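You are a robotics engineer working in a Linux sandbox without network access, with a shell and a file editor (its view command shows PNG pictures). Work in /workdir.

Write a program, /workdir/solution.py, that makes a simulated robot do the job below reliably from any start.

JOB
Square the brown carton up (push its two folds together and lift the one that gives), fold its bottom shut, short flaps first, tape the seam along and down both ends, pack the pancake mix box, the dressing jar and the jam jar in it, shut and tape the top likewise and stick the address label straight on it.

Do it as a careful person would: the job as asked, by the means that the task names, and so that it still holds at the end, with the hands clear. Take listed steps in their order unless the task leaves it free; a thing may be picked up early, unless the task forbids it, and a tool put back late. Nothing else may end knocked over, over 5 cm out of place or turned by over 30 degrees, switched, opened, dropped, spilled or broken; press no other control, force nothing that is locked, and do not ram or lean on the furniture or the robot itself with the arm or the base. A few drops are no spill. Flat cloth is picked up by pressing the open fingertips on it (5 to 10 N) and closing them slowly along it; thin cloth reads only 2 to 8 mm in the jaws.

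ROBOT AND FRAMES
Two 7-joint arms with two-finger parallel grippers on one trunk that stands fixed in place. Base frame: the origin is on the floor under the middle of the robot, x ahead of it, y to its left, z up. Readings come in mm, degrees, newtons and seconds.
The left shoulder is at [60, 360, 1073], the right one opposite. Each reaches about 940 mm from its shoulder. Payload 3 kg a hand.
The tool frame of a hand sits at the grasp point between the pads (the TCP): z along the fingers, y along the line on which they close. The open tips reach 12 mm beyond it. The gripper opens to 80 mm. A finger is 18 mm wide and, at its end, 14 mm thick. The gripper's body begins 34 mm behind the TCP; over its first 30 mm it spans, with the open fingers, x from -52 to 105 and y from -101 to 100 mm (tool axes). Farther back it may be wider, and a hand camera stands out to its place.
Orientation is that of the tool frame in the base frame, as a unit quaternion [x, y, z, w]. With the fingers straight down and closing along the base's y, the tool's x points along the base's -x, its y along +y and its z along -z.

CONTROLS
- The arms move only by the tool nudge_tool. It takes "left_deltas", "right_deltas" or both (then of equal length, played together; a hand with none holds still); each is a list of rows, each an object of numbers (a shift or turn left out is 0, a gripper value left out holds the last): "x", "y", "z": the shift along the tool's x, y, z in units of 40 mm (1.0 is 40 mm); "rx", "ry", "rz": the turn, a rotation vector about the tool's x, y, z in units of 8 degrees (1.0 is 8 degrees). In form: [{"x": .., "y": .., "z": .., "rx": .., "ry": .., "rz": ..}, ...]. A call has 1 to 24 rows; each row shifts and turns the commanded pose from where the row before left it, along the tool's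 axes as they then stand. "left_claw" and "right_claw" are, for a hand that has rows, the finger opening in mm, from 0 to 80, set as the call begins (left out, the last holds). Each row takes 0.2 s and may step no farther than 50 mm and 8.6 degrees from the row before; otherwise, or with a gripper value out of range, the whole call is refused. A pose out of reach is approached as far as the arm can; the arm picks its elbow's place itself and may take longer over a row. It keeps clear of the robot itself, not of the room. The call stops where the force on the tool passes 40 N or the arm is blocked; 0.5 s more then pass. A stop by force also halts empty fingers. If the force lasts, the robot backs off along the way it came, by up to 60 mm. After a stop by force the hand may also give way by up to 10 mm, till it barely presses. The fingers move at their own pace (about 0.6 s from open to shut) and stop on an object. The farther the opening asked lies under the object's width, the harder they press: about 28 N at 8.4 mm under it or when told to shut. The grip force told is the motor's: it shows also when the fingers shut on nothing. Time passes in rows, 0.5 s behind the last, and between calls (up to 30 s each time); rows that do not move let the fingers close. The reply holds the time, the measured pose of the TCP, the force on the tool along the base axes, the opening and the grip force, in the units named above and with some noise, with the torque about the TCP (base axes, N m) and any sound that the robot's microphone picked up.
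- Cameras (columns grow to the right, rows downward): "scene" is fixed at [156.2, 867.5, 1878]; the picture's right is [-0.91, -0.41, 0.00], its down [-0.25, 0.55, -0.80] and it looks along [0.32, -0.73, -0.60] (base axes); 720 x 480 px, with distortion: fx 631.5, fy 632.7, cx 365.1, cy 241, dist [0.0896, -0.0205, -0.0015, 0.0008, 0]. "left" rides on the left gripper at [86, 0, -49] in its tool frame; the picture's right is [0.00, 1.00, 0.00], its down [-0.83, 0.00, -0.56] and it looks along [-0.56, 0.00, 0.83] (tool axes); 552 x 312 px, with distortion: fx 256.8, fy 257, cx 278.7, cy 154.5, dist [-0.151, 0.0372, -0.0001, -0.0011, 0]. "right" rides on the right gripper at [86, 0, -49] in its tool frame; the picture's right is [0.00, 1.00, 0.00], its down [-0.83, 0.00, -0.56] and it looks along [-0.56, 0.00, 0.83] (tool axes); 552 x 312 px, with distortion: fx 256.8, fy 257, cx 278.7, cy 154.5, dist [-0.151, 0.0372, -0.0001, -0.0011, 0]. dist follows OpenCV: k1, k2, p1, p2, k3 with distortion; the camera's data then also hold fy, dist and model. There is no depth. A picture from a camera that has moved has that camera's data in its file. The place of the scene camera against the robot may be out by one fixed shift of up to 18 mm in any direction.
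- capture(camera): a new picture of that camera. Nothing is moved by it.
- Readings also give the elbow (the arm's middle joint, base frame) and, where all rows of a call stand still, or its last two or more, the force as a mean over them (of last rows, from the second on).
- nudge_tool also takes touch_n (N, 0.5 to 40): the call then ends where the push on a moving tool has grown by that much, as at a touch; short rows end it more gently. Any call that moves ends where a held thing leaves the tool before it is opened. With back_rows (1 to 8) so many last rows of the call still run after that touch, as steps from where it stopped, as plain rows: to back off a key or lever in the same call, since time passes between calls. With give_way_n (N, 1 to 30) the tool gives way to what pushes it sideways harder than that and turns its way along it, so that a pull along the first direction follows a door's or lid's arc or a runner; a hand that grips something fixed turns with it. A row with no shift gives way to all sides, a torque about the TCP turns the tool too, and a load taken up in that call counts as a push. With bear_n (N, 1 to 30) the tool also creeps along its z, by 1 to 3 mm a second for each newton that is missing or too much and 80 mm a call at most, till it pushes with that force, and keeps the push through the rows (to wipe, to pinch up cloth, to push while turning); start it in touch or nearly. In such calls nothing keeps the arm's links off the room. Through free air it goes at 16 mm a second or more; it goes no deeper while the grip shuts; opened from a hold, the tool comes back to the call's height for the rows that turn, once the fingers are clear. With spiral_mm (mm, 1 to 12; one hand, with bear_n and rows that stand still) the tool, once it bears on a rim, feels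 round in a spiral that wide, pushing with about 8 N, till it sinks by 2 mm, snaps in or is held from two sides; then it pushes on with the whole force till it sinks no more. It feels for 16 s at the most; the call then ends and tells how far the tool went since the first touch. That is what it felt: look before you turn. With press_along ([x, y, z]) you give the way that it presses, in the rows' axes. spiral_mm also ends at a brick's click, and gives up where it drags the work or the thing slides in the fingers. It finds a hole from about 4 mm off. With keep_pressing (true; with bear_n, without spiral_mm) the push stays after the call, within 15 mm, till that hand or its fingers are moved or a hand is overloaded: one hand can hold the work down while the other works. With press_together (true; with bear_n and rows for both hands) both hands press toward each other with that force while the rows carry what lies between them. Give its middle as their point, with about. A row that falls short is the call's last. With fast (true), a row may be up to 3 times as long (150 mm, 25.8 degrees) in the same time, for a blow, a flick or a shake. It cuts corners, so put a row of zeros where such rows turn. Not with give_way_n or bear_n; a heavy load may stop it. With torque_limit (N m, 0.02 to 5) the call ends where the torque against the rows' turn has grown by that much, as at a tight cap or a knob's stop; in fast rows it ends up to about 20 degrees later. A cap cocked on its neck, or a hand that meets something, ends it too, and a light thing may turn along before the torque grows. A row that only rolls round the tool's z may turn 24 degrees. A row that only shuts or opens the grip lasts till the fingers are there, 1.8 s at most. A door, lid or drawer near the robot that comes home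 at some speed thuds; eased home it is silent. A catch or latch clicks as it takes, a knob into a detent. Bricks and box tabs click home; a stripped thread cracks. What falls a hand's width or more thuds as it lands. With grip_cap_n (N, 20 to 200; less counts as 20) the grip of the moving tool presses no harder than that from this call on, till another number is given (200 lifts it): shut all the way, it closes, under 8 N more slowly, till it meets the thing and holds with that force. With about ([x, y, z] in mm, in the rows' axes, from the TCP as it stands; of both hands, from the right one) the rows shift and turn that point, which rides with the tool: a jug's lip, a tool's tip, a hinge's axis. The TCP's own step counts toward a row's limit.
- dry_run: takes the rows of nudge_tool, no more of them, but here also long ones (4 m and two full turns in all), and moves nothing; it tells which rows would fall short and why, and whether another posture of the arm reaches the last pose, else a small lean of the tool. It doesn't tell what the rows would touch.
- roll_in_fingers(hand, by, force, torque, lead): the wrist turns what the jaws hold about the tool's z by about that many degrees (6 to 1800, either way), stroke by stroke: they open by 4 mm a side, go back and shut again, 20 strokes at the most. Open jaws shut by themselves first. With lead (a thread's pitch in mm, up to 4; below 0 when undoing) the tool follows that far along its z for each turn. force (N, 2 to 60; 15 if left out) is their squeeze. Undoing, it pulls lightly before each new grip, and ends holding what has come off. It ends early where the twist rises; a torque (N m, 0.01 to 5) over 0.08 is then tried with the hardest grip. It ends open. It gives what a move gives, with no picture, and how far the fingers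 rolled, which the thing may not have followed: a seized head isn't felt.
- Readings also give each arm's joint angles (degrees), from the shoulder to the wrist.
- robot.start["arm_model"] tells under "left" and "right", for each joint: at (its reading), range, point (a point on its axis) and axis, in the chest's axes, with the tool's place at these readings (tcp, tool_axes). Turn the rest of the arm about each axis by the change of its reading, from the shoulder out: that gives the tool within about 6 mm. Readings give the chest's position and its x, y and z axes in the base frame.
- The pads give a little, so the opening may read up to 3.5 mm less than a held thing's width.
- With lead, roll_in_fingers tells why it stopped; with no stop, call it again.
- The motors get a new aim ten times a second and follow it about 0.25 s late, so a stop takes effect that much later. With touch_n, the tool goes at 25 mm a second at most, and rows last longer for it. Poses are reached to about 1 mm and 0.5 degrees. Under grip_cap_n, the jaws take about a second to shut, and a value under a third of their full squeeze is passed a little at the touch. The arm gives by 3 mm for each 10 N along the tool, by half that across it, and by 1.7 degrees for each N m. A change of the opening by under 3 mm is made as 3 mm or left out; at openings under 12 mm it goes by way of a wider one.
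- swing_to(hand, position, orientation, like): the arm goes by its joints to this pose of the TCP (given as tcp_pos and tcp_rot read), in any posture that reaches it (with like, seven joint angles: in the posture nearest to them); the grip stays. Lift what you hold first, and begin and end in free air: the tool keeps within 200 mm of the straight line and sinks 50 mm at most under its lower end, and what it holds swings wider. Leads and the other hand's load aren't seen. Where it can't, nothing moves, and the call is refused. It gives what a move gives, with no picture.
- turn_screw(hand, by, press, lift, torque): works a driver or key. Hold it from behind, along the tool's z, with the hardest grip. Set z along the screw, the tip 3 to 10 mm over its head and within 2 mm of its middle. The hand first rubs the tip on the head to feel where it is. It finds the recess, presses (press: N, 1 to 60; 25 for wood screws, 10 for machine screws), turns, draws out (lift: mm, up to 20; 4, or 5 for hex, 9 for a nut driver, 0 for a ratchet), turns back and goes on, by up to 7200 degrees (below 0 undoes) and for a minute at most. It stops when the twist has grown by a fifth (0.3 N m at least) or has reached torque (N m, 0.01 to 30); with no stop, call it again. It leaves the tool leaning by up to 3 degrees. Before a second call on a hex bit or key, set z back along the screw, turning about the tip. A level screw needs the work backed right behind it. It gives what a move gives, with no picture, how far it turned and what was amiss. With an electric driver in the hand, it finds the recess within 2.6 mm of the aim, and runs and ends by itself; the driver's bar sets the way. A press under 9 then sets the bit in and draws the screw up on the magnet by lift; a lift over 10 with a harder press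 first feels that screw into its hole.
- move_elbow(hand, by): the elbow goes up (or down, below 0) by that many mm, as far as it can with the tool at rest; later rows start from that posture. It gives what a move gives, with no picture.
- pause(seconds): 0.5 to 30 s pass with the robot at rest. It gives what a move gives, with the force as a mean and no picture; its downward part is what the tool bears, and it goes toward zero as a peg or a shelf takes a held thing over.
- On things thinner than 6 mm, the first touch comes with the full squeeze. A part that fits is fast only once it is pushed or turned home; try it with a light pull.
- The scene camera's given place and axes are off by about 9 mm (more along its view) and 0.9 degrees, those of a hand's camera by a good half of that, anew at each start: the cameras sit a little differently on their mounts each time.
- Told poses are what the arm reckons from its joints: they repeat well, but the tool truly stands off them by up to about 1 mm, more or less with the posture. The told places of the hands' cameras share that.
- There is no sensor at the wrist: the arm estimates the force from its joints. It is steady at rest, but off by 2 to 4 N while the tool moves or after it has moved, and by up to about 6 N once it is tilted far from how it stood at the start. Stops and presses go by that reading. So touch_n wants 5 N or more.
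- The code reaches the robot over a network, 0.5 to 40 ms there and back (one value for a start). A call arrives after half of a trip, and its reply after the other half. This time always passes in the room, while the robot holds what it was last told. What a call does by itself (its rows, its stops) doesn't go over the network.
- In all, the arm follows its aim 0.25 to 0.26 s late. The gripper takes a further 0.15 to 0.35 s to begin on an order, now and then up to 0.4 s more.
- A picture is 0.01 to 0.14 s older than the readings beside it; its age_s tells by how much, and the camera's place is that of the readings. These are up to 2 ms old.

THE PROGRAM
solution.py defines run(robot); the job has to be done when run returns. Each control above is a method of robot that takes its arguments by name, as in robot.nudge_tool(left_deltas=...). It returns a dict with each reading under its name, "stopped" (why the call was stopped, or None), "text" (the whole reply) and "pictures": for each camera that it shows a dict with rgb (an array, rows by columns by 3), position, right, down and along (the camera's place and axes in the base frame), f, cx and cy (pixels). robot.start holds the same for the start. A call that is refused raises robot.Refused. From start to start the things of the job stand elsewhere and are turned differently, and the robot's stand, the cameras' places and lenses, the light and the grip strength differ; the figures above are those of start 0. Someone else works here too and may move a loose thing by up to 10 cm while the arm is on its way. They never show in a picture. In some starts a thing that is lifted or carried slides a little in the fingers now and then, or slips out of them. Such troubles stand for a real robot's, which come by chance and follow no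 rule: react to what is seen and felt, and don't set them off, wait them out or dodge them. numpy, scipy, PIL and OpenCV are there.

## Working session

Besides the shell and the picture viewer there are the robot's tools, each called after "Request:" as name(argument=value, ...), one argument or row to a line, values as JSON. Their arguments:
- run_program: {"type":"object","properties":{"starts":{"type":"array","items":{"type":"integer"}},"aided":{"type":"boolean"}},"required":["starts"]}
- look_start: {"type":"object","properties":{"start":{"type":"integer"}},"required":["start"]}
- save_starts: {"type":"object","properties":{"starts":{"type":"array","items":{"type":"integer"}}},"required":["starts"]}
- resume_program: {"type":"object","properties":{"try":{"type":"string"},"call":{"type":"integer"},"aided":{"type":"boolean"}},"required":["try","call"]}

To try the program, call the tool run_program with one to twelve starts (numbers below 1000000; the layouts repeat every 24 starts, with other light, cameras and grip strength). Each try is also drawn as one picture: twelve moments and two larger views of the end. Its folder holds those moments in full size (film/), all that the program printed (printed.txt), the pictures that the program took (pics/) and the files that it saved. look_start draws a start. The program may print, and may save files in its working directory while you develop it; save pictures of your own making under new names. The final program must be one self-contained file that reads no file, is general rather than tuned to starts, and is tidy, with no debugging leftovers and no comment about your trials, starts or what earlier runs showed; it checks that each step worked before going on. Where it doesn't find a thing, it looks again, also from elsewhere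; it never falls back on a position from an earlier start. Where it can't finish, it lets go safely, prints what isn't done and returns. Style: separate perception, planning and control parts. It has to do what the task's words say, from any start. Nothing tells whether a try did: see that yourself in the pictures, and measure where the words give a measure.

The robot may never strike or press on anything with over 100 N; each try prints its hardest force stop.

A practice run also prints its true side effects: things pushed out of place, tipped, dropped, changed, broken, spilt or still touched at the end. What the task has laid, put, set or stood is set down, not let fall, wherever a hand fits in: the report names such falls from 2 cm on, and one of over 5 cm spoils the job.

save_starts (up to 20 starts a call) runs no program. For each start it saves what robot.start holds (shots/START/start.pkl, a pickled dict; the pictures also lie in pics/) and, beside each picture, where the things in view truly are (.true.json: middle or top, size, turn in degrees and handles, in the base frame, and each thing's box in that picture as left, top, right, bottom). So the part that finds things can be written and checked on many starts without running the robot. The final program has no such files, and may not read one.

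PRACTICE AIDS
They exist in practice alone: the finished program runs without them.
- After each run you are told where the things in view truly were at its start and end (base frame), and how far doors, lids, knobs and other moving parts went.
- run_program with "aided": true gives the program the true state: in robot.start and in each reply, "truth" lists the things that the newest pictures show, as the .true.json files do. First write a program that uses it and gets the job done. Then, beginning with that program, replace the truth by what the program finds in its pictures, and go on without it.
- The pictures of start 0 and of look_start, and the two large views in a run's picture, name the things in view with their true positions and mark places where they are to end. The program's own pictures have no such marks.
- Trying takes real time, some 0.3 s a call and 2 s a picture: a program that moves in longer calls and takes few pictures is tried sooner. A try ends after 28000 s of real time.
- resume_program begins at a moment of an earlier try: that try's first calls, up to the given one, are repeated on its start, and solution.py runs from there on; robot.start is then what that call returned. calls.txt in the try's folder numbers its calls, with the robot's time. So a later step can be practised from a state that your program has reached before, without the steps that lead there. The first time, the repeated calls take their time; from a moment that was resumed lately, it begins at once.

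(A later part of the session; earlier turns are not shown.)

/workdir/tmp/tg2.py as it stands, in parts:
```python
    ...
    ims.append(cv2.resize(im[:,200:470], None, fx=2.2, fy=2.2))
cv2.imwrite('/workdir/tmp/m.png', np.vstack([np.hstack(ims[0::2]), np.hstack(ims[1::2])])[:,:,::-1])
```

```bash
cd /workdir && for s in 80 82 83 86 87 89 91 92 94 95; do echo -n "$s: "; grep "NOTE stick -44" runs/092_start$s/log.txt | awk 'NR%2==0 {printf "%s ", $NF}'; done; echo; ls runs/092_start83/film; python3 - <<'E'
import cv2, glob, numpy as np
ims=[]
for s in (80,82,83,86,87,89,91,92,94,95):
    f=sorted(glob.glob(f'/workdir/runs/092_start{s}/film/*'))
    f=[x for x in f if 'scene' in x or True][-1]
    im=cv2.imread(f); h,w=im.shape[:2]
    c=cv2.resize(im[int(h*.36):int(h*.76), int(w*.44):int(w*.70)],(300,308),interpolation=cv2.INTER_CUBIC); cv2.putText(c,str(s),(4,18),0,0.6,(255,0,0),2); ims.append(c)
cv2.imwrite('/workdir/tmp/m.png',np.vstack([np.hstack(ims[:5]),np.hstack(ims[5:])]))
E
```

```text
80: 24.5 22.0 24.8 82: 21.8 21.8 21.8 21.8 83: 22.0 24.9 86: 22.0 22.0 87: 26.5 21.9 21.9 89: 21.9 21.9 91: 21.9 21.9 92: 21.9 21.9 94: 21.9 22.1 95: 25.8 21.9 
00_0s.png
01_53s.png
02_94s.png
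03_158s.png
04_242s.png
05_365s.png
06_506s.png
07_702s.png
08_926s.png
09_1142s.png
10_1334s.png
11_1529s.png
```

View /workdir/tmp/m.png

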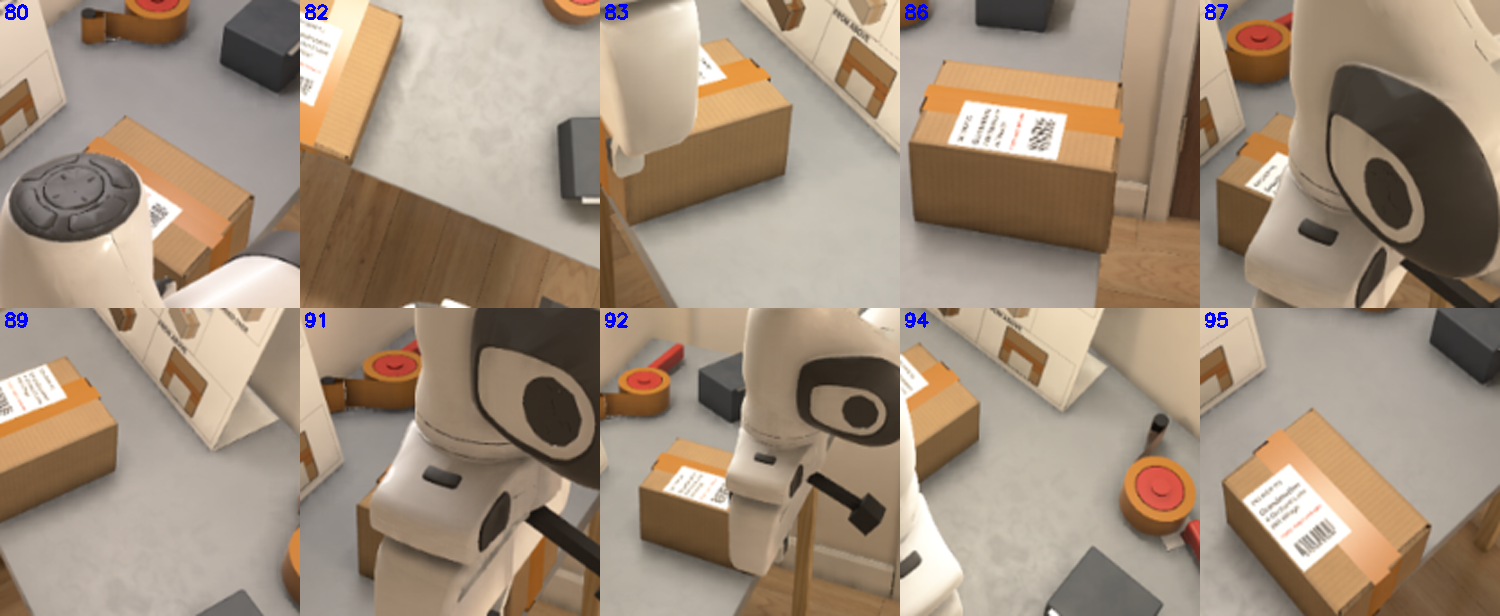

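```bash
cd /workdir; wc -l src/*.py; cat tmp/sub.py; cat tmp/mk2.sh; grep -n "FAR_STOPS\|NEAR_STOPS\|poor_strips\|def stick_tape\|def roll_tape\|def cut_tape\|def tape\|def close\|HANDLE_WIDTH" src/*.py
```

```text
   210 src/10_geometry.py
   126 src/15_things.py
   219 src/20_pictures.py
   268 src/25_eyes.py
   235 src/30_arms.py
   334 src/40_plans.py
   372 src/45_choices.py
   212 src/50_body.py
   668 src/60_job.py
  2644 total
import os; os.chdir('/workdir')
def sub(f,a,b,n=1):
    s=open(f).read(); assert a in s,(f,a); open(f,'w').write(s.replace(a,b,n))
#!/bin/bash
cd /workdir; cat src/*.py dev/harness.py > solution.py; cat >> solution.py; python3 -m py_compile solution.py
src/15_things.py:83:ROLLER_RADIUS, HANDLE_WIDTH, KNOB_WIDTH, TAPE_WIDTH = 12.5, 22, 27.5, 48
src/25_eyes.py:202:        first, last = CAMERA.outer(sights[[0, -1]] * (HANDLE_WIDTH - 1) / widths[:, None])
src/40_plans.py:214:    FAR_STOPS, NEAR_STOPS = (-44, -27, -9), (-28, -44, -48)          # heights against the lid
src/40_plans.py:232:        return [self.far(self.FAR_STOPS[0] + 100, -20), self.far(self.FAR_STOPS[0], -7)]
src/40_plans.py:250:        return (self.approach() + [self.far(self.FAR_STOPS[0], 5)] + self.far_corner(5) + self.seam()[:5],
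src/40_plans.py:251:                self.seam()[5:] + self.near_corner(5) + [self.near(self.NEAR_STOPS[-1], 5)] + self.cut())
src/45_choices.py:180:        poses += [Taping(standing.lid()).far(Taping.FAR_STOPS[0], bite) for bite in (-7, 5)]
src/60_job.py:33:        self.poor_strips = 0            # strips of tape on the seam at hand that have not stuck everywhere
src/60_job.py:415:    def close(self):
src/60_job.py:517:        self.take('right', GUN, grip, HANDLE_WIDTH, 0)
src/60_job.py:530:            if abs(self.body.opening('right') - HANDLE_WIDTH) < 5:
src/60_job.py:535:                if abs(self.body.opening('right') - HANDLE_WIDTH) < 5 and abs(at_grip) < 8 and abs(at_roller - at_grip) < tolerance:
src/60_job.py:549:    def stick_tape(self, wall, height, bite, deepest):
src/60_job.py:557:    def roll_tape(self, taping):
src/60_job.py:561:        body.go('right', taping.far(taping.FAR_STOPS[0], -4), step=3)
src/60_job.py:563:        for height in taping.FAR_STOPS:
src/60_job.py:572:        bite, (high, low, last) = 4.5 + 1.5 * self.poor_strips, taping.NEAR_STOPS
src/60_job.py:579:    def cut_tape(self, cut):
src/60_job.py:591:    def tape(self):
src/60_job.py:594:        taping = Taping(lid, self.bring_gun(), 5 + 1.5 * self.poor_strips)
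src/60_job.py:602:        self.poor_strips = 0 if stuck else self.poor_strips + 1
```

```bash
cd /workdir; cat src/60_job.py
```

```text
# =============================================================================================
# Control: the job
# =============================================================================================

TRIES = 3


def expect(condition, complaint):
    if not condition:
        raise Trouble(complaint)


def possible(action):
    try:
        action()
    except Trouble:
        return False
    return True


class Job:
    """The steps of the job.  Each looks first, does what is left to do, and checks what came of it."""

    def __init__(self, robot):
        self.body = Body(robot)
        self.room = Room()
        self.mover = Mover(self.body, self.room)
        self.planner = Planner(self.mover.arms, self.room)
        self.eyes = Eyes(self.room)
        self.taken = {}                 # for a hand: what it holds, and where that was taken from with which grasp
        self.holding = False            # whether the left hand holds the flaps shut
        self.gun_home = None
        self.poor_strips = 0            # strips of tape on the seam at hand that have not stuck everywhere
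        self.labelled = False
        self.surveys = itertools.count()

    def steps(self):
        return [('find the things', self.survey), ('square the carton up', self.square_up), ('stand it on its top', self.stand_up),
                ('shut and tape its bottom', self.close), ('put the tape gun aside', self.return_gun), ('turn the carton over', self.turn_over),
                ('open its top out', self.open_out), ('pack the goods', self.pack), ('raise the top flaps', self.gather),
                ('shut and tape its top', self.close), ('put the tape gun back', self.return_gun), ('stick the label on', self.label)]

    def attempt(self, step):
        """Tries a step till it works.  Returns None, or what stood against it."""
        for _ in range(TRIES):
            try:
                return step()
            except Exception as trouble:
                complaint = str(trouble)
                self.let_go()
                if self.taken:
                    break
        return complaint

    # ---- looking

    def picture(self, hand='right'):
        """A picture, with the balls of the robot that may hide things in it."""
        picture, (middles, radii) = self.body.picture(hand), self.mover.other_arm(hand)
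        fingers = finger_balls(self.body.opening(hand))
        fingers[:, :3] = self.body.pose(hand).outer(fingers[:, :3])
        return dict(picture, hand=hand, hiding=np.vstack([np.column_stack([middles[0], radii]), fingers]))

    def views(self, target, distance, slant, azimuth=None):
        """Pictures of a target from one place after another."""
        self.park('left')
        azimuth = bearing(self.planner.out_from('right', target)) if azimuth is None else azimuth
        for aside, slanting, farther in OTHER_VIEWS:
            pose = viewpoint(target, azimuth + aside, slant + slanting, distance + farther)
            if possible(lambda: self.mover.reach('right', [pose], claw=80)):
                yield self.picture()

    def find(self, name):
        place = self.room.places[name]
        for picture in self.views(place.p + 50 * Z, 290, 8 if self.room.carton.holds(place) else 28):
            if self.eyes.locate(name, picture):
                return self.room.places[name]
        raise Trouble('the %s is not to be seen' % name)

    def inspect(self, expected=None, *others):
        """Looks at the carton, which should be as expected, or else like one of the others.  A lying tube is looked into."""
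        carton = self.room.carton = expected or self.room.carton
        top = max(solid.corners()[:, 2].max() for solid in carton.solids())
        pictures = []
        for picture in (self.views(carton.pose.at(0, 0, 70), 350, 48, carton.floor().yaw) if carton.lies() and carton.skew > 10
                        else self.views(carton.pose.at_height(top - 30).p, 330, 20)):
            pictures = pictures[-1:] + [picture]
            if self.eyes.inspect(pictures, others):
                return self.room.carton
        raise Trouble('the carton is not to be seen')

    def approach(self, name, plan, claw):
        """Takes a hand to the start of the path that plan makes for a thing, till the thing is seen to be still there.

        Returns the hand, its path, and how the thing lies off from where the path was made for."""
        places, hidden = self.room.places, False
        for _ in range(5):
            (hand, path), before = plan(), places[name]
            self.park(OTHER[hand])
            try:
                self.mover.reach(hand, path, (name, CARTON) if self.room.carton.holds(path[-1]) else (name,), claw)
            except NoWay:
                continue
            seen = self.eyes.locate(name, self.picture(hand))
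            if (seen or hidden) and places[name].distance_to(before) < 16 and places[name].angle_to(before) < 10:
                places[name] = places[name] if hand == 'right' else before
                return hand, path, places[name] @ before.inverse()
            hidden = self.find(name).distance_to(before) < 5 and not seen
        raise Trouble('no hand gets to the %s' % name)

    def survey(self):
        """Looks round till all things are found, then from all sides to learn how the camera sits."""
        pictures, again = [], next(self.surveys)
        self.room.places.clear()
        self.park('left')

        def look(target, azimuth, slant, distance):
            if possible(lambda: self.mover.reach('right', [viewpoint(target, azimuth + 14 * again, slant - 8 * again, distance)])):
                pictures.append(self.picture())
        for count, (ahead, aside, azimuth) in enumerate(SURVEY_VIEWS, 1):
            look((self.room.places.get(TABLE) or BEFORE_ROBOT).at(ahead, aside, 0), azimuth, 35, 480)
            if count >= 3 and self.eyes.survey(pictures):
                break
        else:
            raise Trouble('not all things are to be seen')
        for azimuth, slant, distance in CALIBRATING_VIEWS:
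            look(self.room.carton.pose.p, azimuth, slant, distance)
        self.eyes.calibrate(pictures)

    # ---- getting clear

    def park(self, hand):
        if self.body.aim[hand].distance_to(PARKS[hand]) > 60 and not (hand == 'left' and self.holding):
            expect(self.mover.park(hand), 'the %s hand finds no way back' % hand)

    def take(self, hand, name, grasp, width, claw):
        """Comes down on a thing and grips it."""
        body = self.body
        body.go(hand, grasp.raised(35), step=20)
        expect(not body.go(hand, grasp, step=5, touch_n=10), 'the fingers met something beside the %s' % name)
        expect(abs(body.grip(hand, claw) - width) < 5, 'the %s is not in the fingers' % name)
        self.taken[hand] = name, self.room.places.pop(name), grasp, width
        self.mover.loads[hand] = load_balls(name, self.taken[hand][1].inverse() @ grasp)

    def release(self, hand, height):
        """Opens a hand; what it held is taken to be under it, at this height."""
        name, place, grasp, width = self.taken.pop(hand)
        place = self.body.pose(hand) @ grasp.inverse() @ place
        self.room.places[name] = Pose.upright(place.p, place.yaw).at_height(height)
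        self.mover.loads[hand] = NO_LOAD
        self.body.grip(hand, max(width + 14, 50))

    def set_down(self, hand, pose):
        name, place, grasp, _ = self.taken[hand]
        self.body.go(hand, pose.at_height(min(self.body.aim[hand].p[2], pose.p[2] + 30)), step=20)
        expect(self.body.go(hand, pose.raised(-9), step=2, touch_n=8), 'there is nothing under the %s' % name)
        self.release(hand, (pose @ grasp.inverse() @ place).p[2])

    def put_back(self, hand):
        _, place, grasp, width = self.taken[hand]
        if abs(self.body.opening(hand) - width) < 8:
            if self.body.aim[hand].distance_to(grasp) > 20:
                self.mover.reach(hand, [grasp.raised(100), grasp], (*self.room.places, CARTON), step=15)
            self.set_down(hand, grasp)
        else:
            self.release(hand, place.p[2])
        self.body.go(hand, self.body.aim[hand].raised(90), step=20)

    def let_go(self):
        """Puts back what the hands hold and takes them clear."""
        body = self.body
        self.holding = False
        body.rest()
        for hand in ('right', 'left'):
            pose = body.aim[hand]
            if hand not in self.taken and pose.p[2] < PARKS[hand].p[2] - 30:
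                possible(lambda: body.go(hand, pose.backed(30).raised(15), pose.backed(30).raised(90), claw=max(30, body.opening(hand)), step=10))
            elif hand in self.taken and pose.distance_to(self.taken[hand][2]) > 20:
                possible(lambda: body.go(hand, pose.at_height(min(pose.p[2] + 130, max(pose.p[2], PARKS[hand].p[2]))), step=10))
        for hand in sorted(HANDS, key=lambda hand: hand in self.taken):
            if hand not in self.taken or possible(lambda: self.put_back(hand)):
                possible(lambda: self.park(hand))

    # ---- the goods

    def loose_goods(self):
        return [name for name in GOODS if name in self.room.places and not self.room.carton.holds(self.room.places[name])]

    def carry(self, name, plan):
        """Takes a good and sets it down at the end of the path that plan makes.  If it slips, it is taken again."""
        body, width = self.body, PANCAKE_SIZE[1] if name == PANCAKE else 2 * JAR_RADIUS
        self.find(name)
        for _ in range(TRIES):
            hand, path, change = self.approach(name, plan, 76)
            try:
                self.take(hand, name, change @ path[1], width, width - 12)
                body.go(hand, body.aim[hand].raised(14), step=5)
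                body.go(hand, *path[2:-1], step=25, swivel=6)
                expect(abs(body.opening(hand) - width) < 5, 'the %s has slipped out of the fingers' % name)
                self.set_down(hand, path[-1])
            except Trouble:
                self.let_go()
                if name in self.room.places and not self.room.carton.holds(self.find(name)):
                    continue
                return
            body.go(hand, body.aim[hand].at_height(max(pose.p[2] for pose in path)), step=25)
            return
        raise Trouble('the %s cannot be carried' % name)

    def shift(self, wanted, plan, space):
        """Shifts one of the wanted goods as plan says, or else another that keeps the hands from it."""
        planner, places = self.planner, self.room.places

        def choices():
            yield from ((name, functools.partial(plan, name)) for name in wanted)
            for blocked in wanted:
                others = sorted(set(self.loose_goods()) - {blocked}, key=lambda name: places[name].distance_to(places[blocked]))
                for group in [[name] for name in others] + [others]:
                    with self.room.without(group):
                        helps = possible(lambda: plan(blocked))
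                    yield from ((name, functools.partial(planner.freeing, name, blocked, space)) for name in group if helps)
        for name, choice in choices():
            if possible(choice):
                return self.carry(name, choice)
        raise Trouble('the %s cannot be shifted' % wanted[0])

    def clear(self, space):
        """Sets aside the goods that stand in the working space."""
        planner, places = self.planner, self.room.places
        for _ in range(8):
            wanted = [name for name in self.loose_goods() if planner.in_way(name, places[name], space)]
            if not wanted:
                return
            self.shift(sorted(wanted, key=lambda name: -places[name].p[1]), lambda name: planner.clearing(name, space), space)
        raise Trouble('the goods do not get out of the way')

    def pack(self):
        """The pancake box goes in first, since the hand needs the empty carton for it."""
        planner = self.planner
        for _ in range(10):
            waiting = [PANCAKE] if PANCAKE in self.loose_goods() else self.loose_goods()
            if waiting:
                self.inspect()
                ready = next((name for name in waiting if possible(lambda: planner.packing(name))), None)
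                if ready:
                    self.carry(ready, lambda: planner.packing(ready))
                    self.find(ready)
                else:
                    self.shift(waiting, lambda name: planner.fetching(name, NO_LOAD), NO_LOAD)
        expect(not self.loose_goods(), 'not all goods are in the carton')
        for name in GOODS:
            del self.room.places[name]

    # ---- the carton

    def make_room(self):
        """Slides the flat carton to where both hands get at its folds, and clears the table round it."""
        body, planner = self.body, self.planner
        for _ in range(4):
            floor = self.room.carton.floor()
            goal = floor if planner.foldable(floor, 4) else planner.fold_start()
            self.clear(planner.working_space(goal))
            if goal is not floor:
                path = riding(flat_press(floor, 3), [floor, floor.toward(goal, 1.05)])
                self.mover.reach('right', [path[0].raised(60)] + path, (CARTON,), 80)
                body.go('right', path[0].raised(8), step=15)
                body.go('right', path[0], step=2)
                body.go('right', path[1], step=5, swivel=1)
                body.go('right', path[1].raised(60))
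            if self.inspect(Carton.lying(goal, 2)).floor().distance_to(floor) < 5 and goal is floor:
                return
        raise Trouble('the flat carton does not slide')

    def lift_fold(self):
        """Both hands push the folds together and raise the right one, till the walls stand square."""
        body, carton, goal = self.body, self.room.carton, self.planner.fold_goal()
        approach, lift = fold_approach(carton.floor(), carton.skew), fold_lift(carton.floor(), goal, carton.skew)
        after = {'left': fold_release(goal), 'right': fold_arc(goal, 90, 133)}
        for hand in ('right', 'left'):
            self.mover.reach(hand, approach[hand] + lift[hand] + after[hand], (CARTON,), 30)
        self.room.carton = carton.sheared(45)
        body.move({hand: path[1:2] for hand, path in approach.items()}, step=20)
        body.move({hand: path[2:] for hand, path in approach.items()}, step=4)
        for part, step, least in ((slice(1), 2, 10), (slice(7), 5, 5)):
            body.move({hand: path[part] for hand, path in lift.items()}, step=step, swivel=2)
            expect(carton.skew > 10 or (body.force('left') - body.force('right')) @ goal.y > least, 'the fingers have missed the folds')
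        body.move({hand: path[min(7, len(path) - 1):] for hand, path in lift.items()}, step=5, swivel=2)
        self.room.carton = Carton.lying(goal, 90)
        expect(body.force('right')[2] > 4, 'the fold has not come up')
        body.go('left', *after['left'][:2], step=3)
        body.go('left', *after['left'][2:])
< truncated lines 292-379 >
...             body.go('right', pose, claw=opening, step=4)
            self.room.carton = carton.with_flap(FAR, 90).with_flap(NEAR, 90)
        fold, rest = long_folding(carton, 'left', first, max(38, first)), long_folding(carton, 'left', max(38, first), 85)
        above = [fold[0].raised(20).moved(carton.pose.y * 60), fold[0].raised(20), fold[0].raised(9)]
        mover.reach('left', above + fold, (CARTON,), 0, later=rest + [seam_press(carton), side_press(carton)])
        self.press_along('left', above[1:], fold)
        if first < 35:
            body.go('right', hold.backed(25), step=5)
            body.go('right', hold.backed(150))
        body.go('left', *rest, step=5)
        self.room.carton = self.room.carton.with_flap(LEFT, 85)

    def fold_long_flaps(self):
        """The flaps shut together, so that neither comes down on the other's fingertips.  The left hand ends astride the seam."""
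        self.fold_left_flap()
        body, carton = self.body, self.room.carton
        fold, together = long_folding(carton, 'right', carton.upper[RIGHT], 55), {hand: long_folding(carton, hand, 55, 90) for hand in HANDS}
        above = [fold[0].raised(40), fold[0].raised(9)]
        self.mover.reach('right', above + fold + together['right'], (CARTON,), 0)
        self.press_along('right', above, fold)
        body.go('left', *long_folding(carton, 'left', 85, 55), step=5)
        body.move(together, step=5)
        body.go('left', seam_press(carton), claw=30, step=3, swivel=4)
        body.go('right', together['right'][-1].raised(12), step=4)
        body.go('right', together['right'][-1].backed(110))
        self.holding = True
        expect(self.inspect(carton.changed(upper=SHUT, skew=np.clip(carton.skew, 87.8, 92.2))).upper == SHUT, 'the flaps are not shut')

    def hold_seam(self):
        press = seam_press(self.room.carton)
        self.park('right')
        self.mover.reach('left', [press.raised(70), press], (CARTON,), 30, later=[side_press(self.room.carton)])
        expect(not self.body.go('left', press.raised(24), step=5, touch_n=12), 'the flaps are not shut')
        self.body.go('left', press, step=2)
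        self.holding = True

    def close(self):
        self.stage_gun()
        carton = self.room.carton
        if self.inspect(carton, carton.changed(upper=SPRUNG, taped=False)).upper == SHUT:
            self.hold_seam()
        else:
            self.centre()
            self.fold_short_flaps()
            self.centre()
            self.fold_long_flaps()
        self.tape()

    def tip(self):
        """Both hands squeeze the carton between its long walls and give it a quarter turn."""
        body, carton, site = self.body, self.room.carton, self.planner.site()
        down, inward, turning, outward, up = parts = quarter_turn(carton, site)
        self.mover.reach_both({hand: [pose for paths in parts for pose in paths[hand]] for hand in HANDS}, (CARTON,), {'left': 0, 'right': 80})
        body.move(down, step=20)
        body.move(inward, step=2)
        expect((body.force('left') - body.force('right')) @ carton.pose.y > 14, 'the fingers have missed the walls')
        body.move(turning, step=7, swivel=3)
        body.move(outward, step=3)
        body.move(up)
        self.inspect(tipped(carton, site), carton)

    def turn_over(self):
        carton = self.room.carton
        self.inspect(carton, *([] if carton.lower == SHUT else [tipped(carton, self.planner.site())]))
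        for _ in range(4):
            if self.room.carton.lower != SHUT:
                self.clear(self.planner.working_space())
                self.tip()
        expect(self.room.carton.lower == SHUT, 'the carton does not turn over')

    def push_flaps(self, above, pairs):
        """Both hands come down beside two opposite flaps and push them at once, so that the carton stays put."""
        paths = by_hand(pairs)
        self.mover.reach_both({hand: [path[0].raised(above)] + path for hand, path in paths.items()}, (CARTON,),
                              dict.fromkeys(HANDS, 50))
        self.body.move(paths, step=8)
        self.body.move({hand: [path[-1].raised(above)] for hand, path in paths.items()})

    def open_out(self):
        """Sets the goods ready, then bends the long flaps far out to let the hand in."""
        planner = self.planner
        self.centre()
        space = planner.working_space()
        for name in GOODS * 2:
            place, fetch = self.room.places[name], functools.partial(planner.fetching, space=space)
            if not planner.takeable(name, place, 6) or not planner.packable(name, place, 4) and possible(lambda: fetch(name)):
                self.shift([name], fetch, space)
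        self.clear(space)
        self.inspect()
        self.centre()
        carton = self.room.carton
        self.push_flaps(50, [long_spread(carton, angle) for angle in np.r_[span(14, -135, 10), -135, -135, span(-120, -30, 15)]])
        carton = self.inspect(carton.with_flap(LEFT, -68).with_flap(RIGHT, -68))
        expect(max(carton.upper[LEFT], carton.upper[RIGHT]) < -55, 'the long flaps are not open wide')

    def gather(self):
        carton = self.inspect()
        first = min(carton.upper[LEFT], carton.upper[RIGHT]) - 12
        pairs = [long_gather(carton, angle) for angle in np.r_[span(first, 18, 10), span(8, -22, 10)]]
        beside = {hand: pose.moved(carton.pose.y * SIDES[hand] * 22) for hand, pose in pairs[0].items()}
        self.push_flaps(70, [beside] + pairs)
        carton = self.inspect(carton.with_flap(LEFT, -6).with_flap(RIGHT, -6))
        expect(min(carton.upper[LEFT], carton.upper[RIGHT]) > -18, 'the long flaps have not come up')

    # ---- taping

    def slide_gun(self, way):
        """Slides the gun by its knob along the way, or a part of it.  Where the knob is out of reach, the fingertips press on the roll."""
        body, start = self.body, self.room.places[GUN]
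        path, pinched = self.planner.gun_dragging(way)
        self.park('left')
        self.mover.reach('right', path, (GUN,), 50 if pinched else 18)
        if self.eyes.locate(GUN, self.picture()) and self.room.places[GUN].distance_to(start) > 12:
            return
        self.gun_home = self.gun_home or start
        self.press_along('right', path[1:2], [path[2]] * 2)
        if not pinched or abs(body.grip('right', KNOB_WIDTH - 9) - KNOB_WIDTH) < 4:
            body.go('right', *path[3:-1], step=6 if pinched else 3, swivel=3)
            self.room.places[GUN] = path[-2] @ path[2].inverse() @ start
        if pinched:
            body.grip('right', 50)
        body.go('right', body.aim['right'].raised(50), step=15)

    def stage_gun(self):
        """Slides the gun to where its handle can be taken."""
        for _ in range(7):
            self.find(GUN)
            if self.planner.gun_ready():
                return
            self.slide_gun(self.planner.gun_fetching())
        raise Trouble('the tape gun does not come within reach')

    def take_gun(self):
        """Returns how the gun lies in the fingers when they have just shut on it."""
        places = self.room.places
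        self.stage_gun()
        self.approach(GUN, lambda: ('right', [(places[GUN] @ GUN_HOLD).raised(by) for by in (90, 0, 110)]), 50)
        self.gun_home, grip = self.gun_home or places[GUN], places[GUN] @ GUN_HOLD
        self.take('right', GUN, grip, HANDLE_WIDTH, 0)
        seat = self.eyes.gun_seat(self.picture())
        self.body.go('right', grip.raised(14), step=5)
        self.body.go('right', grip.raised(100), step=10)
        return seat

    def bring_gun(self):
        """Brings the gun to the far end of the carton, anew if it slips.  Returns how far it has sunk out of the fingers."""
        first, second = Taping(self.room.carton.lid()).halves()
        above, start = first[:2]
        for tolerance in (9, 12, 20, 60):
            seat = self.take_gun()
            self.body.go('left', seam_press(self.room.carton), step=2)
            if abs(self.body.opening('right') - HANDLE_WIDTH) < 5:
                self.mover.reach('right', first, (CARTON,), step=15, later=second)
                self.body.go('right', start, step=10)
                self.body.settle('right')
                at_grip, at_roller = self.eyes.gun_seat(self.picture()) - seat
                if abs(self.body.opening('right') - HANDLE_WIDTH) < 5 and abs(at_grip) < 8 and abs(at_roller - at_grip) < tolerance:
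                    return at_grip if abs(at_grip) > 2.5 else 0
                self.body.go('right', above, step=20)
            self.put_back('right')
        raise Trouble('the tape gun does not stay in the fingers')

    def return_gun(self):
        places = self.room.places
        for count in range(7):
            if self.find(GUN).distance_to(self.gun_home) < 20 + 3 * count and places[GUN].angle_to(self.gun_home) < 12 + 1.5 * count:
                return
            self.slide_gun(self.planner.gun_returning(self.gun_home))
        raise Trouble('the tape gun does not go back to its place')

    def stick_tape(self, wall, height, bite, deepest):
        """Rolls to a height on an end wall and presses harder till tape rips off the roll.  Returns whether it did, and the bite."""
        for deeper in span(bite, max(bite + 1, deepest), 2):
            self.body.go('right', wall(height, deeper), step=3)
            if 'rip' in self.body.hear():
                return True, deeper
        return False, min(bite + 1.5, 7)

    def roll_tape(self, taping):
        """Runs the roller over the carton.  Returns whether tape was heard to rip off the roll all the way, unbroken."""
        body, carton, seam = self.body, self.room.carton, taping.seam()
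        aside, bite, stuck = side_press(carton), 3, []
        body.go('right', taping.far(taping.FAR_STOPS[0], -4), step=3)
        body.hear()
        for height in taping.FAR_STOPS:
            ripped, bite = self.stick_tape(taping.far, height, bite, taping.FAR_BITE)
            stuck.append(ripped)
        body.go('right', *taping.far_corner(min(bite, 9)), step=3)
        body.go('right', *seam[:5], step=4)
        body.go('left', body.aim['left'].raised(19), step=5)
        body.go('left', body.aim['left'].moved(carton.pose.y * 40 + Z * 30), aside.raised(39), claw=40)
        self.press_along('left', [aside.raised(18)], [aside] * 2)
        body.go('right', *seam[5:], step=5, swivel=2)
        bite, (high, low, last) = 4.5 + 1.5 * self.poor_strips, taping.NEAR_STOPS
        body.go('right', *taping.near_corner(bite), taping.near(high, bite), step=3, swivel=3)
        middle = body.hear()
        ripped, bite = self.stick_tape(taping.near, low, bite, max(bite + 3, taping.NEAR_BITE))
        body.go('right', taping.near(last, bite), step=3)
        return all(stuck[:2]) and middle.count('rip') >= 11 and 'snap' not in middle and (ripped or 'rip' in body.sounds)

    def cut_tape(self, cut):
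        """Turns the blade to the near end and creeps on till the tape snaps.  Returns whether it did."""
        body, box = self.body, self.room.carton.pose
        body.go('right', *cut, step=6, swivel=3)
        for ahead in range(8, 30, 2):
            if 'snap' in body.sounds:
                break
            body.go('right', cut[-1].moved(box.x * ahead), step=2)
        body.go('right', cut[-1].moved(-box.x * 25), step=5)
        body.go('right', cut[-1].moved(-box.x * 25 - box.y * 170).at_height(1080), step=20)
        return 'snap' in body.hear()

    def tape(self):
        """Lays one strip.  After a strip that has not stuck everywhere, the next is pressed on harder."""
        body, lid = self.body, self.room.carton.lid()
        taping = Taping(lid, self.bring_gun(), 5 + 1.5 * self.poor_strips)
        stuck = self.roll_tape(taping)
        carton = self.room.carton = self.room.carton.changed(taped=True)
        severed = self.cut_tape(taping.cut())
        body.go('left', body.aim['left'].moved(lid.y * 30 + Z * 60))
        self.holding = False
        self.park('left')
        self.put_back('right')
        self.poor_strips = 0 if stuck else self.poor_strips + 1
        expect(stuck and severed, 'the tape has not stuck all along the seam and down both ends')
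        expect(self.inspect(carton, carton.changed(upper=SPRUNG, taped=False)).taped, 'the tape does not hold')

    # ---- labelling

    def find_label(self):
        """Where the label lies on the lid, in the lid's frame; or None."""
        lid = self.inspect().lid()
        for picture in itertools.islice(self.views(lid.p, 260, 15), 3):
            place = self.eyes.seek_label(picture)
            if place:
                return lid.inverse() @ place
        return None

    def lay_label(self):
        body, lid = self.body, self.room.carton.lid()
        self.find(FEEDER)
        _, peel, change = self.approach(FEEDER, self.planner.peeling, 50)
        path = label_laying(lid, np.sign(peel[0].x @ self.room.places[FEEDER].y))
        body.go('right', change @ peel[1], step=5)
        body.grip('right', 0)
        body.go('right', *(change @ pose for pose in peel[2:PEELING_POSES]), step=5)
        self.mover.loads['right'] = LABEL_BALLS
        try:
            self.mover.reach('right', path, (CARTON,), step=15)
        finally:
            self.mover.loads['right'] = NO_LOAD
        body.go('right', *path[1:], step=4)
        self.labelled = True
        pin, away = label_pin(lid, 8), label_pin(lid, -50).moved(lid.y * 50)
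        self.mover.reach('left', [away, pin], (CARTON,), 0)
        self.press_along('left', [label_pin(lid, -25), label_pin(lid, -12)], [pin] * 2)
        body.go('right', path[-1].raised(4), claw=12)
        body.rest(1)
        body.go('right', path[-1].raised(4).backed(40), step=3)
        body.go('left', label_pin(lid, -25), away, step=10)
        self.park('left')
        body.go('right', path[-1].raised(70).backed(60), step=10)

    def press_label(self):
        lid, stops = self.room.carton.lid(), span(48, -48, 16)
        self.mover.reach('right', [label_dab(lid, stops[0], -50), label_dab(lid, stops[-1], 0)], (CARTON,), 24)
        for along in stops:
            self.press_along('right', [label_dab(lid, along, -8)], [label_dab(lid, along, depth) for depth in (5, 5, -8)])
        self.body.go('right', label_dab(lid, stops[-1], -80))

    def label(self):
        self.inspect()
        if not self.labelled:
            self.lay_label()
        self.press_label()
        place = self.find_label()
        self.labelled = place is not None
        expect(self.labelled, 'the label is not on the carton')
        expect(abs(wrap(place.yaw, 180)) < 10, 'the label is askew')


def run(robot):
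    job = Job(robot)
    steps = job.steps()
    for done, (_, step) in enumerate(steps):
        complaint = job.attempt(step)
        if complaint:
            print('Stopped because %s.  Not done: %s.' % (complaint, '; '.join(task for task, _ in steps[done:])))
            return
    job.let_go()
```

```bash
cd /workdir; sed -n 195,260p src/40_plans.py; sed -n 1,130p src/50_body.py
```

```text
    poses = {}
    for hand, wall in LONG_WALLS.items():
        flap, R = carton.flap(wall, angle), leaning(carton.wall(wall).y, -lean)
        poses[hand] = (Pose.touching(flap.at(0, CARD / 2, FLAP), R, TIP_FAR_SIDE - 14 * Z) if angle < -lean
                       else Pose.touching(flap.at(0, CARD / 2, FLAP - 14), R, TIP_FAR_SIDE))
    return poses


# ---- taping

GUN_HOLD = Pose(GUN_GRIP, axes(-Z, -X))


class Taping:
    """The hand's poses for laying a strip on a lid, with a gun that has sunk so far out of the fingers.

    The roller goes up the far end, along the seam and down the near end.  A bite is how far it is sent into the card."""

    END = LENGTH / 2 + CARD
    FAR_STOPS, NEAR_STOPS = (-44, -27, -9), (-28, -44, -48)          # heights against the lid
    FAR_BITE, NEAR_BITE = 21, 9                                      # the deepest; at the far end the gun gives way in the jaws

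    def __init__(self, lid, sunk=0, bite=5):
        self.lid, self.hold, self.gap = lid, GUN_HOLD.raised(sunk), ROLLER_RADIUS - bite

    def hand(self, along, height, pitch):
        """The roller's middle is at this place over the seam, and the gun's handle is raised by pitch."""
        forward, up = self.lid.x * cos(pitch) - Z * sin(pitch), self.lid.x * sin(pitch) + Z * cos(pitch)
        return Pose.touching(self.lid.at(along, 0, height), np.column_stack([forward, up, np.cross(forward, up)]), GUN_ROLLER) @ self.hold

    def far(self, height, bite):
        return self.hand(self.END + ROLLER_RADIUS - bite, height, 88)

    def near(self, height, bite):
        return self.hand(-self.END - ROLLER_RADIUS + bite, height, -15)

    def approach(self):
        return [self.far(self.FAR_STOPS[0] + 100, -20), self.far(self.FAR_STOPS[0], -7)]

    def far_corner(self, bite):
        return [self.hand(self.END + ramp(a, (0, 90), (ROLLER_RADIUS - bite, self.gap)) * cos(a), self.gap * sin(a), ramp(a, (0, 90), (88, 75)))
                for a in span(0, 90, 15)]

    def seam(self):
        return [self.hand(along, self.gap, ramp(along, (-self.END, self.END), (35, 75))) for along in span(self.END, -self.END, 12)]

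    def near_corner(self, bite):
        return [self.hand(-self.END - (ROLLER_RADIUS - bite) * sin(a), self.gap * cos(a), ramp(a, (0, 90), (35, -15))) for a in span(10, 90, 10)]

    def cut(self):
        """The roller backs off the near end and the handle rises, till the blade faces the wall."""
        return [self.hand(-135, -46, pitch) for pitch in span(-15, 55, 7)]

    def halves(self):
        """The whole way, before and after the holding hand has stepped aside."""
        return (self.approach() + [self.far(self.FAR_STOPS[0], 5)] + self.far_corner(5) + self.seam()[:5],
                self.seam()[5:] + self.near_corner(5) + [self.near(self.NEAR_STOPS[-1], 5)] + self.cut())


# ---- labelling

LABEL_ASIDE = 36         # from the seam
LABEL_LIFTS = ((0, 10), (8, 30), (25, 60), (45, 90), (50, 130))          # of its free end: ahead and up
PEELING_POSES = 2 + len(LABEL_LIFTS)
LABEL_BALLS = np.array([(x, 0, z, radius) for x in (-20, 20) for z, radius in ((50, 22), (85, 36))], float)

# =============================================================================================
# Control: moving the arms
# =============================================================================================

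class Refusal(Trouble):
    """The robot would not do what it was asked, and has not moved."""


class NoWay(Trouble):
    """A hand finds no way through free air."""


class Body:
    """The robot's readings and its plain moves."""

    ROWS = 24           # in one call

    def __init__(self, robot):
        self.robot = robot
        self.reading = dict(robot.start)
        self.aim = {hand: self.pose(hand) for hand in HANDS}
        self.sounds = []

    def ask(self, control, **arguments):
        try:
            reply = getattr(self.robot, control)(**arguments)
        except self.robot.Refused as refusal:
            raise Refusal('the robot refused: %s' % refusal) from refusal
        self.reading.update(reply)
        self.sounds += [word for line in re.findall('^heard.*', reply['text'], re.MULTILINE) for word in re.findall('rip|snap', line)]
        if reply['stopped']:
            self.aim = {hand: self.pose(hand) for hand in HANDS}
            if 'touch_n' not in arguments:
                raise Trouble(reply['stopped'])
        return reply

    def hear(self):
        """The sounds of the tape since they were last asked for."""
        sounds, self.sounds = self.sounds, []
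        return sounds

    def pose(self, hand):
        *axis, w = self.reading[hand + '_tcp_rot']
        size = np.linalg.norm(axis) + 1e-12
        return Pose(self.reading[hand + '_tcp_pos'], from_rotvec(np.array(axis) / size * 2 * math.atan2(size, w)))

    def force(self, hand):
        return np.array(self.reading[hand + '_contact_force'], float)

    def joints(self, hand):
        return np.array([self.reading[hand + '_joint angles']], float)

    def opening(self, hand):
        return self.reading[hand + '_width']

    @staticmethod
    def rows(start, path):
        rows = []
        for before, after in zip([start] + path, path):
            change = before.inverse() @ after
            values = np.concatenate([change.p / 40, np.degrees(to_rotvec(change.R)) / 8])
            rows.append(dict(zip(('x', 'y', 'z', 'rx', 'ry', 'rz'), values.tolist())))
        return rows

    def move(self, paths, step=45, swivel=8, claws=None, **options):
        """Takes the hands through equally long lists of poses.  Returns whether a touch ended the move."""
        hands = list(paths)
        filled = dict(zip(hands, subdivide([[self.aim[hand]] + list(paths[hand]) for hand in hands], step, swivel)))
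        openings = {hand + '_claw': float(width) for hand, width in (claws or {}).items()}
        for first in range(0, len(filled[hands[0]]), self.ROWS):
            parts = {hand: filled[hand][first:first + self.ROWS] for hand in hands}
            deltas = {hand + '_deltas': self.rows(self.aim[hand], parts[hand]) for hand in hands}
            reply = self.ask('nudge_tool', **deltas, **openings, **options)
            if reply['stopped']:
                return True
            short = [hand for hand in hands if self.pose(hand).angle_to(parts[hand][-1]) > 8
                     or self.pose(hand).distance_to(parts[hand][-1]) > (12 if hand + ' hand out of reach' in reply['text'] else 22)]
            self.aim.update({hand: self.pose(hand) if hand in short else parts[hand][-1] for hand in hands})
            if short:
                raise Trouble('the %s hand fell short' % short[0])
        return False

    def go(self, hand, *path, claw=None, **options):
        return self.move({hand: path}, claws=None if claw is None else {hand: claw}, **options)

    def settle(self, hand, trust=0):
        """Rows only tell changes, so the aim strays.  A hand in free air shows where it is, and less surely how it is turned."""
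        self.aim[hand] = Pose(self.pose(hand).p, self.aim[hand].toward(self.pose(hand), trust).R)

    def grip(self, hand, width):
        self.ask('nudge_tool', **{hand + '_deltas': [{}], hand + '_claw': float(width)})
        return self.opening(hand)

    def picture(self, hand):
        return self.ask('capture', camera=hand)['pictures'][hand]

    def rest(self, seconds=0.5):
        self.ask('pause', seconds=seconds)

    def swing(self, hand, pose, posture):
        """Takes an arm to a posture.  Returns whether the robot would."""
        spin = to_rotvec(pose.R)
        angle = np.linalg.norm(spin) + 1e-12
        quaternion = (spin / angle * math.sin(angle / 2)).tolist() + [math.cos(angle / 2)]
        try:
            self.ask('swing_to', hand=hand, position=pose.p.tolist(), orientation=quaternion, like=posture.tolist())
        except Refusal:
            return False
        self.aim[hand] = self.pose(hand)
        return True

    def falls_short(self, hand, path):
        """Whether the robot itself expects this hand to fall short somewhere on a path."""
        rows = self.rows(self.aim[hand], list(path)[:self.ROWS])
        try:
            return 'fall short' in self.robot.dry_run(**{hand + '_deltas': rows})['text']
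        except self.robot.Refused:
            return False


class Mover:
    """Brings a hand through free air to where a path begins, in a posture that can follow the path."""

    def __init__(self, body, room):
        self.body, self.room = body, room
        chest = Pose(body.reading['chest position'], np.array(body.reading['chest axes'], float).T)
        self.arms = {hand: Arm(body.reading['arm_model'][hand], chest) for hand in HANDS}
        self.loads = {hand: NO_LOAD for hand in HANDS}

    def other_arm(self, hand, spare=0):
```

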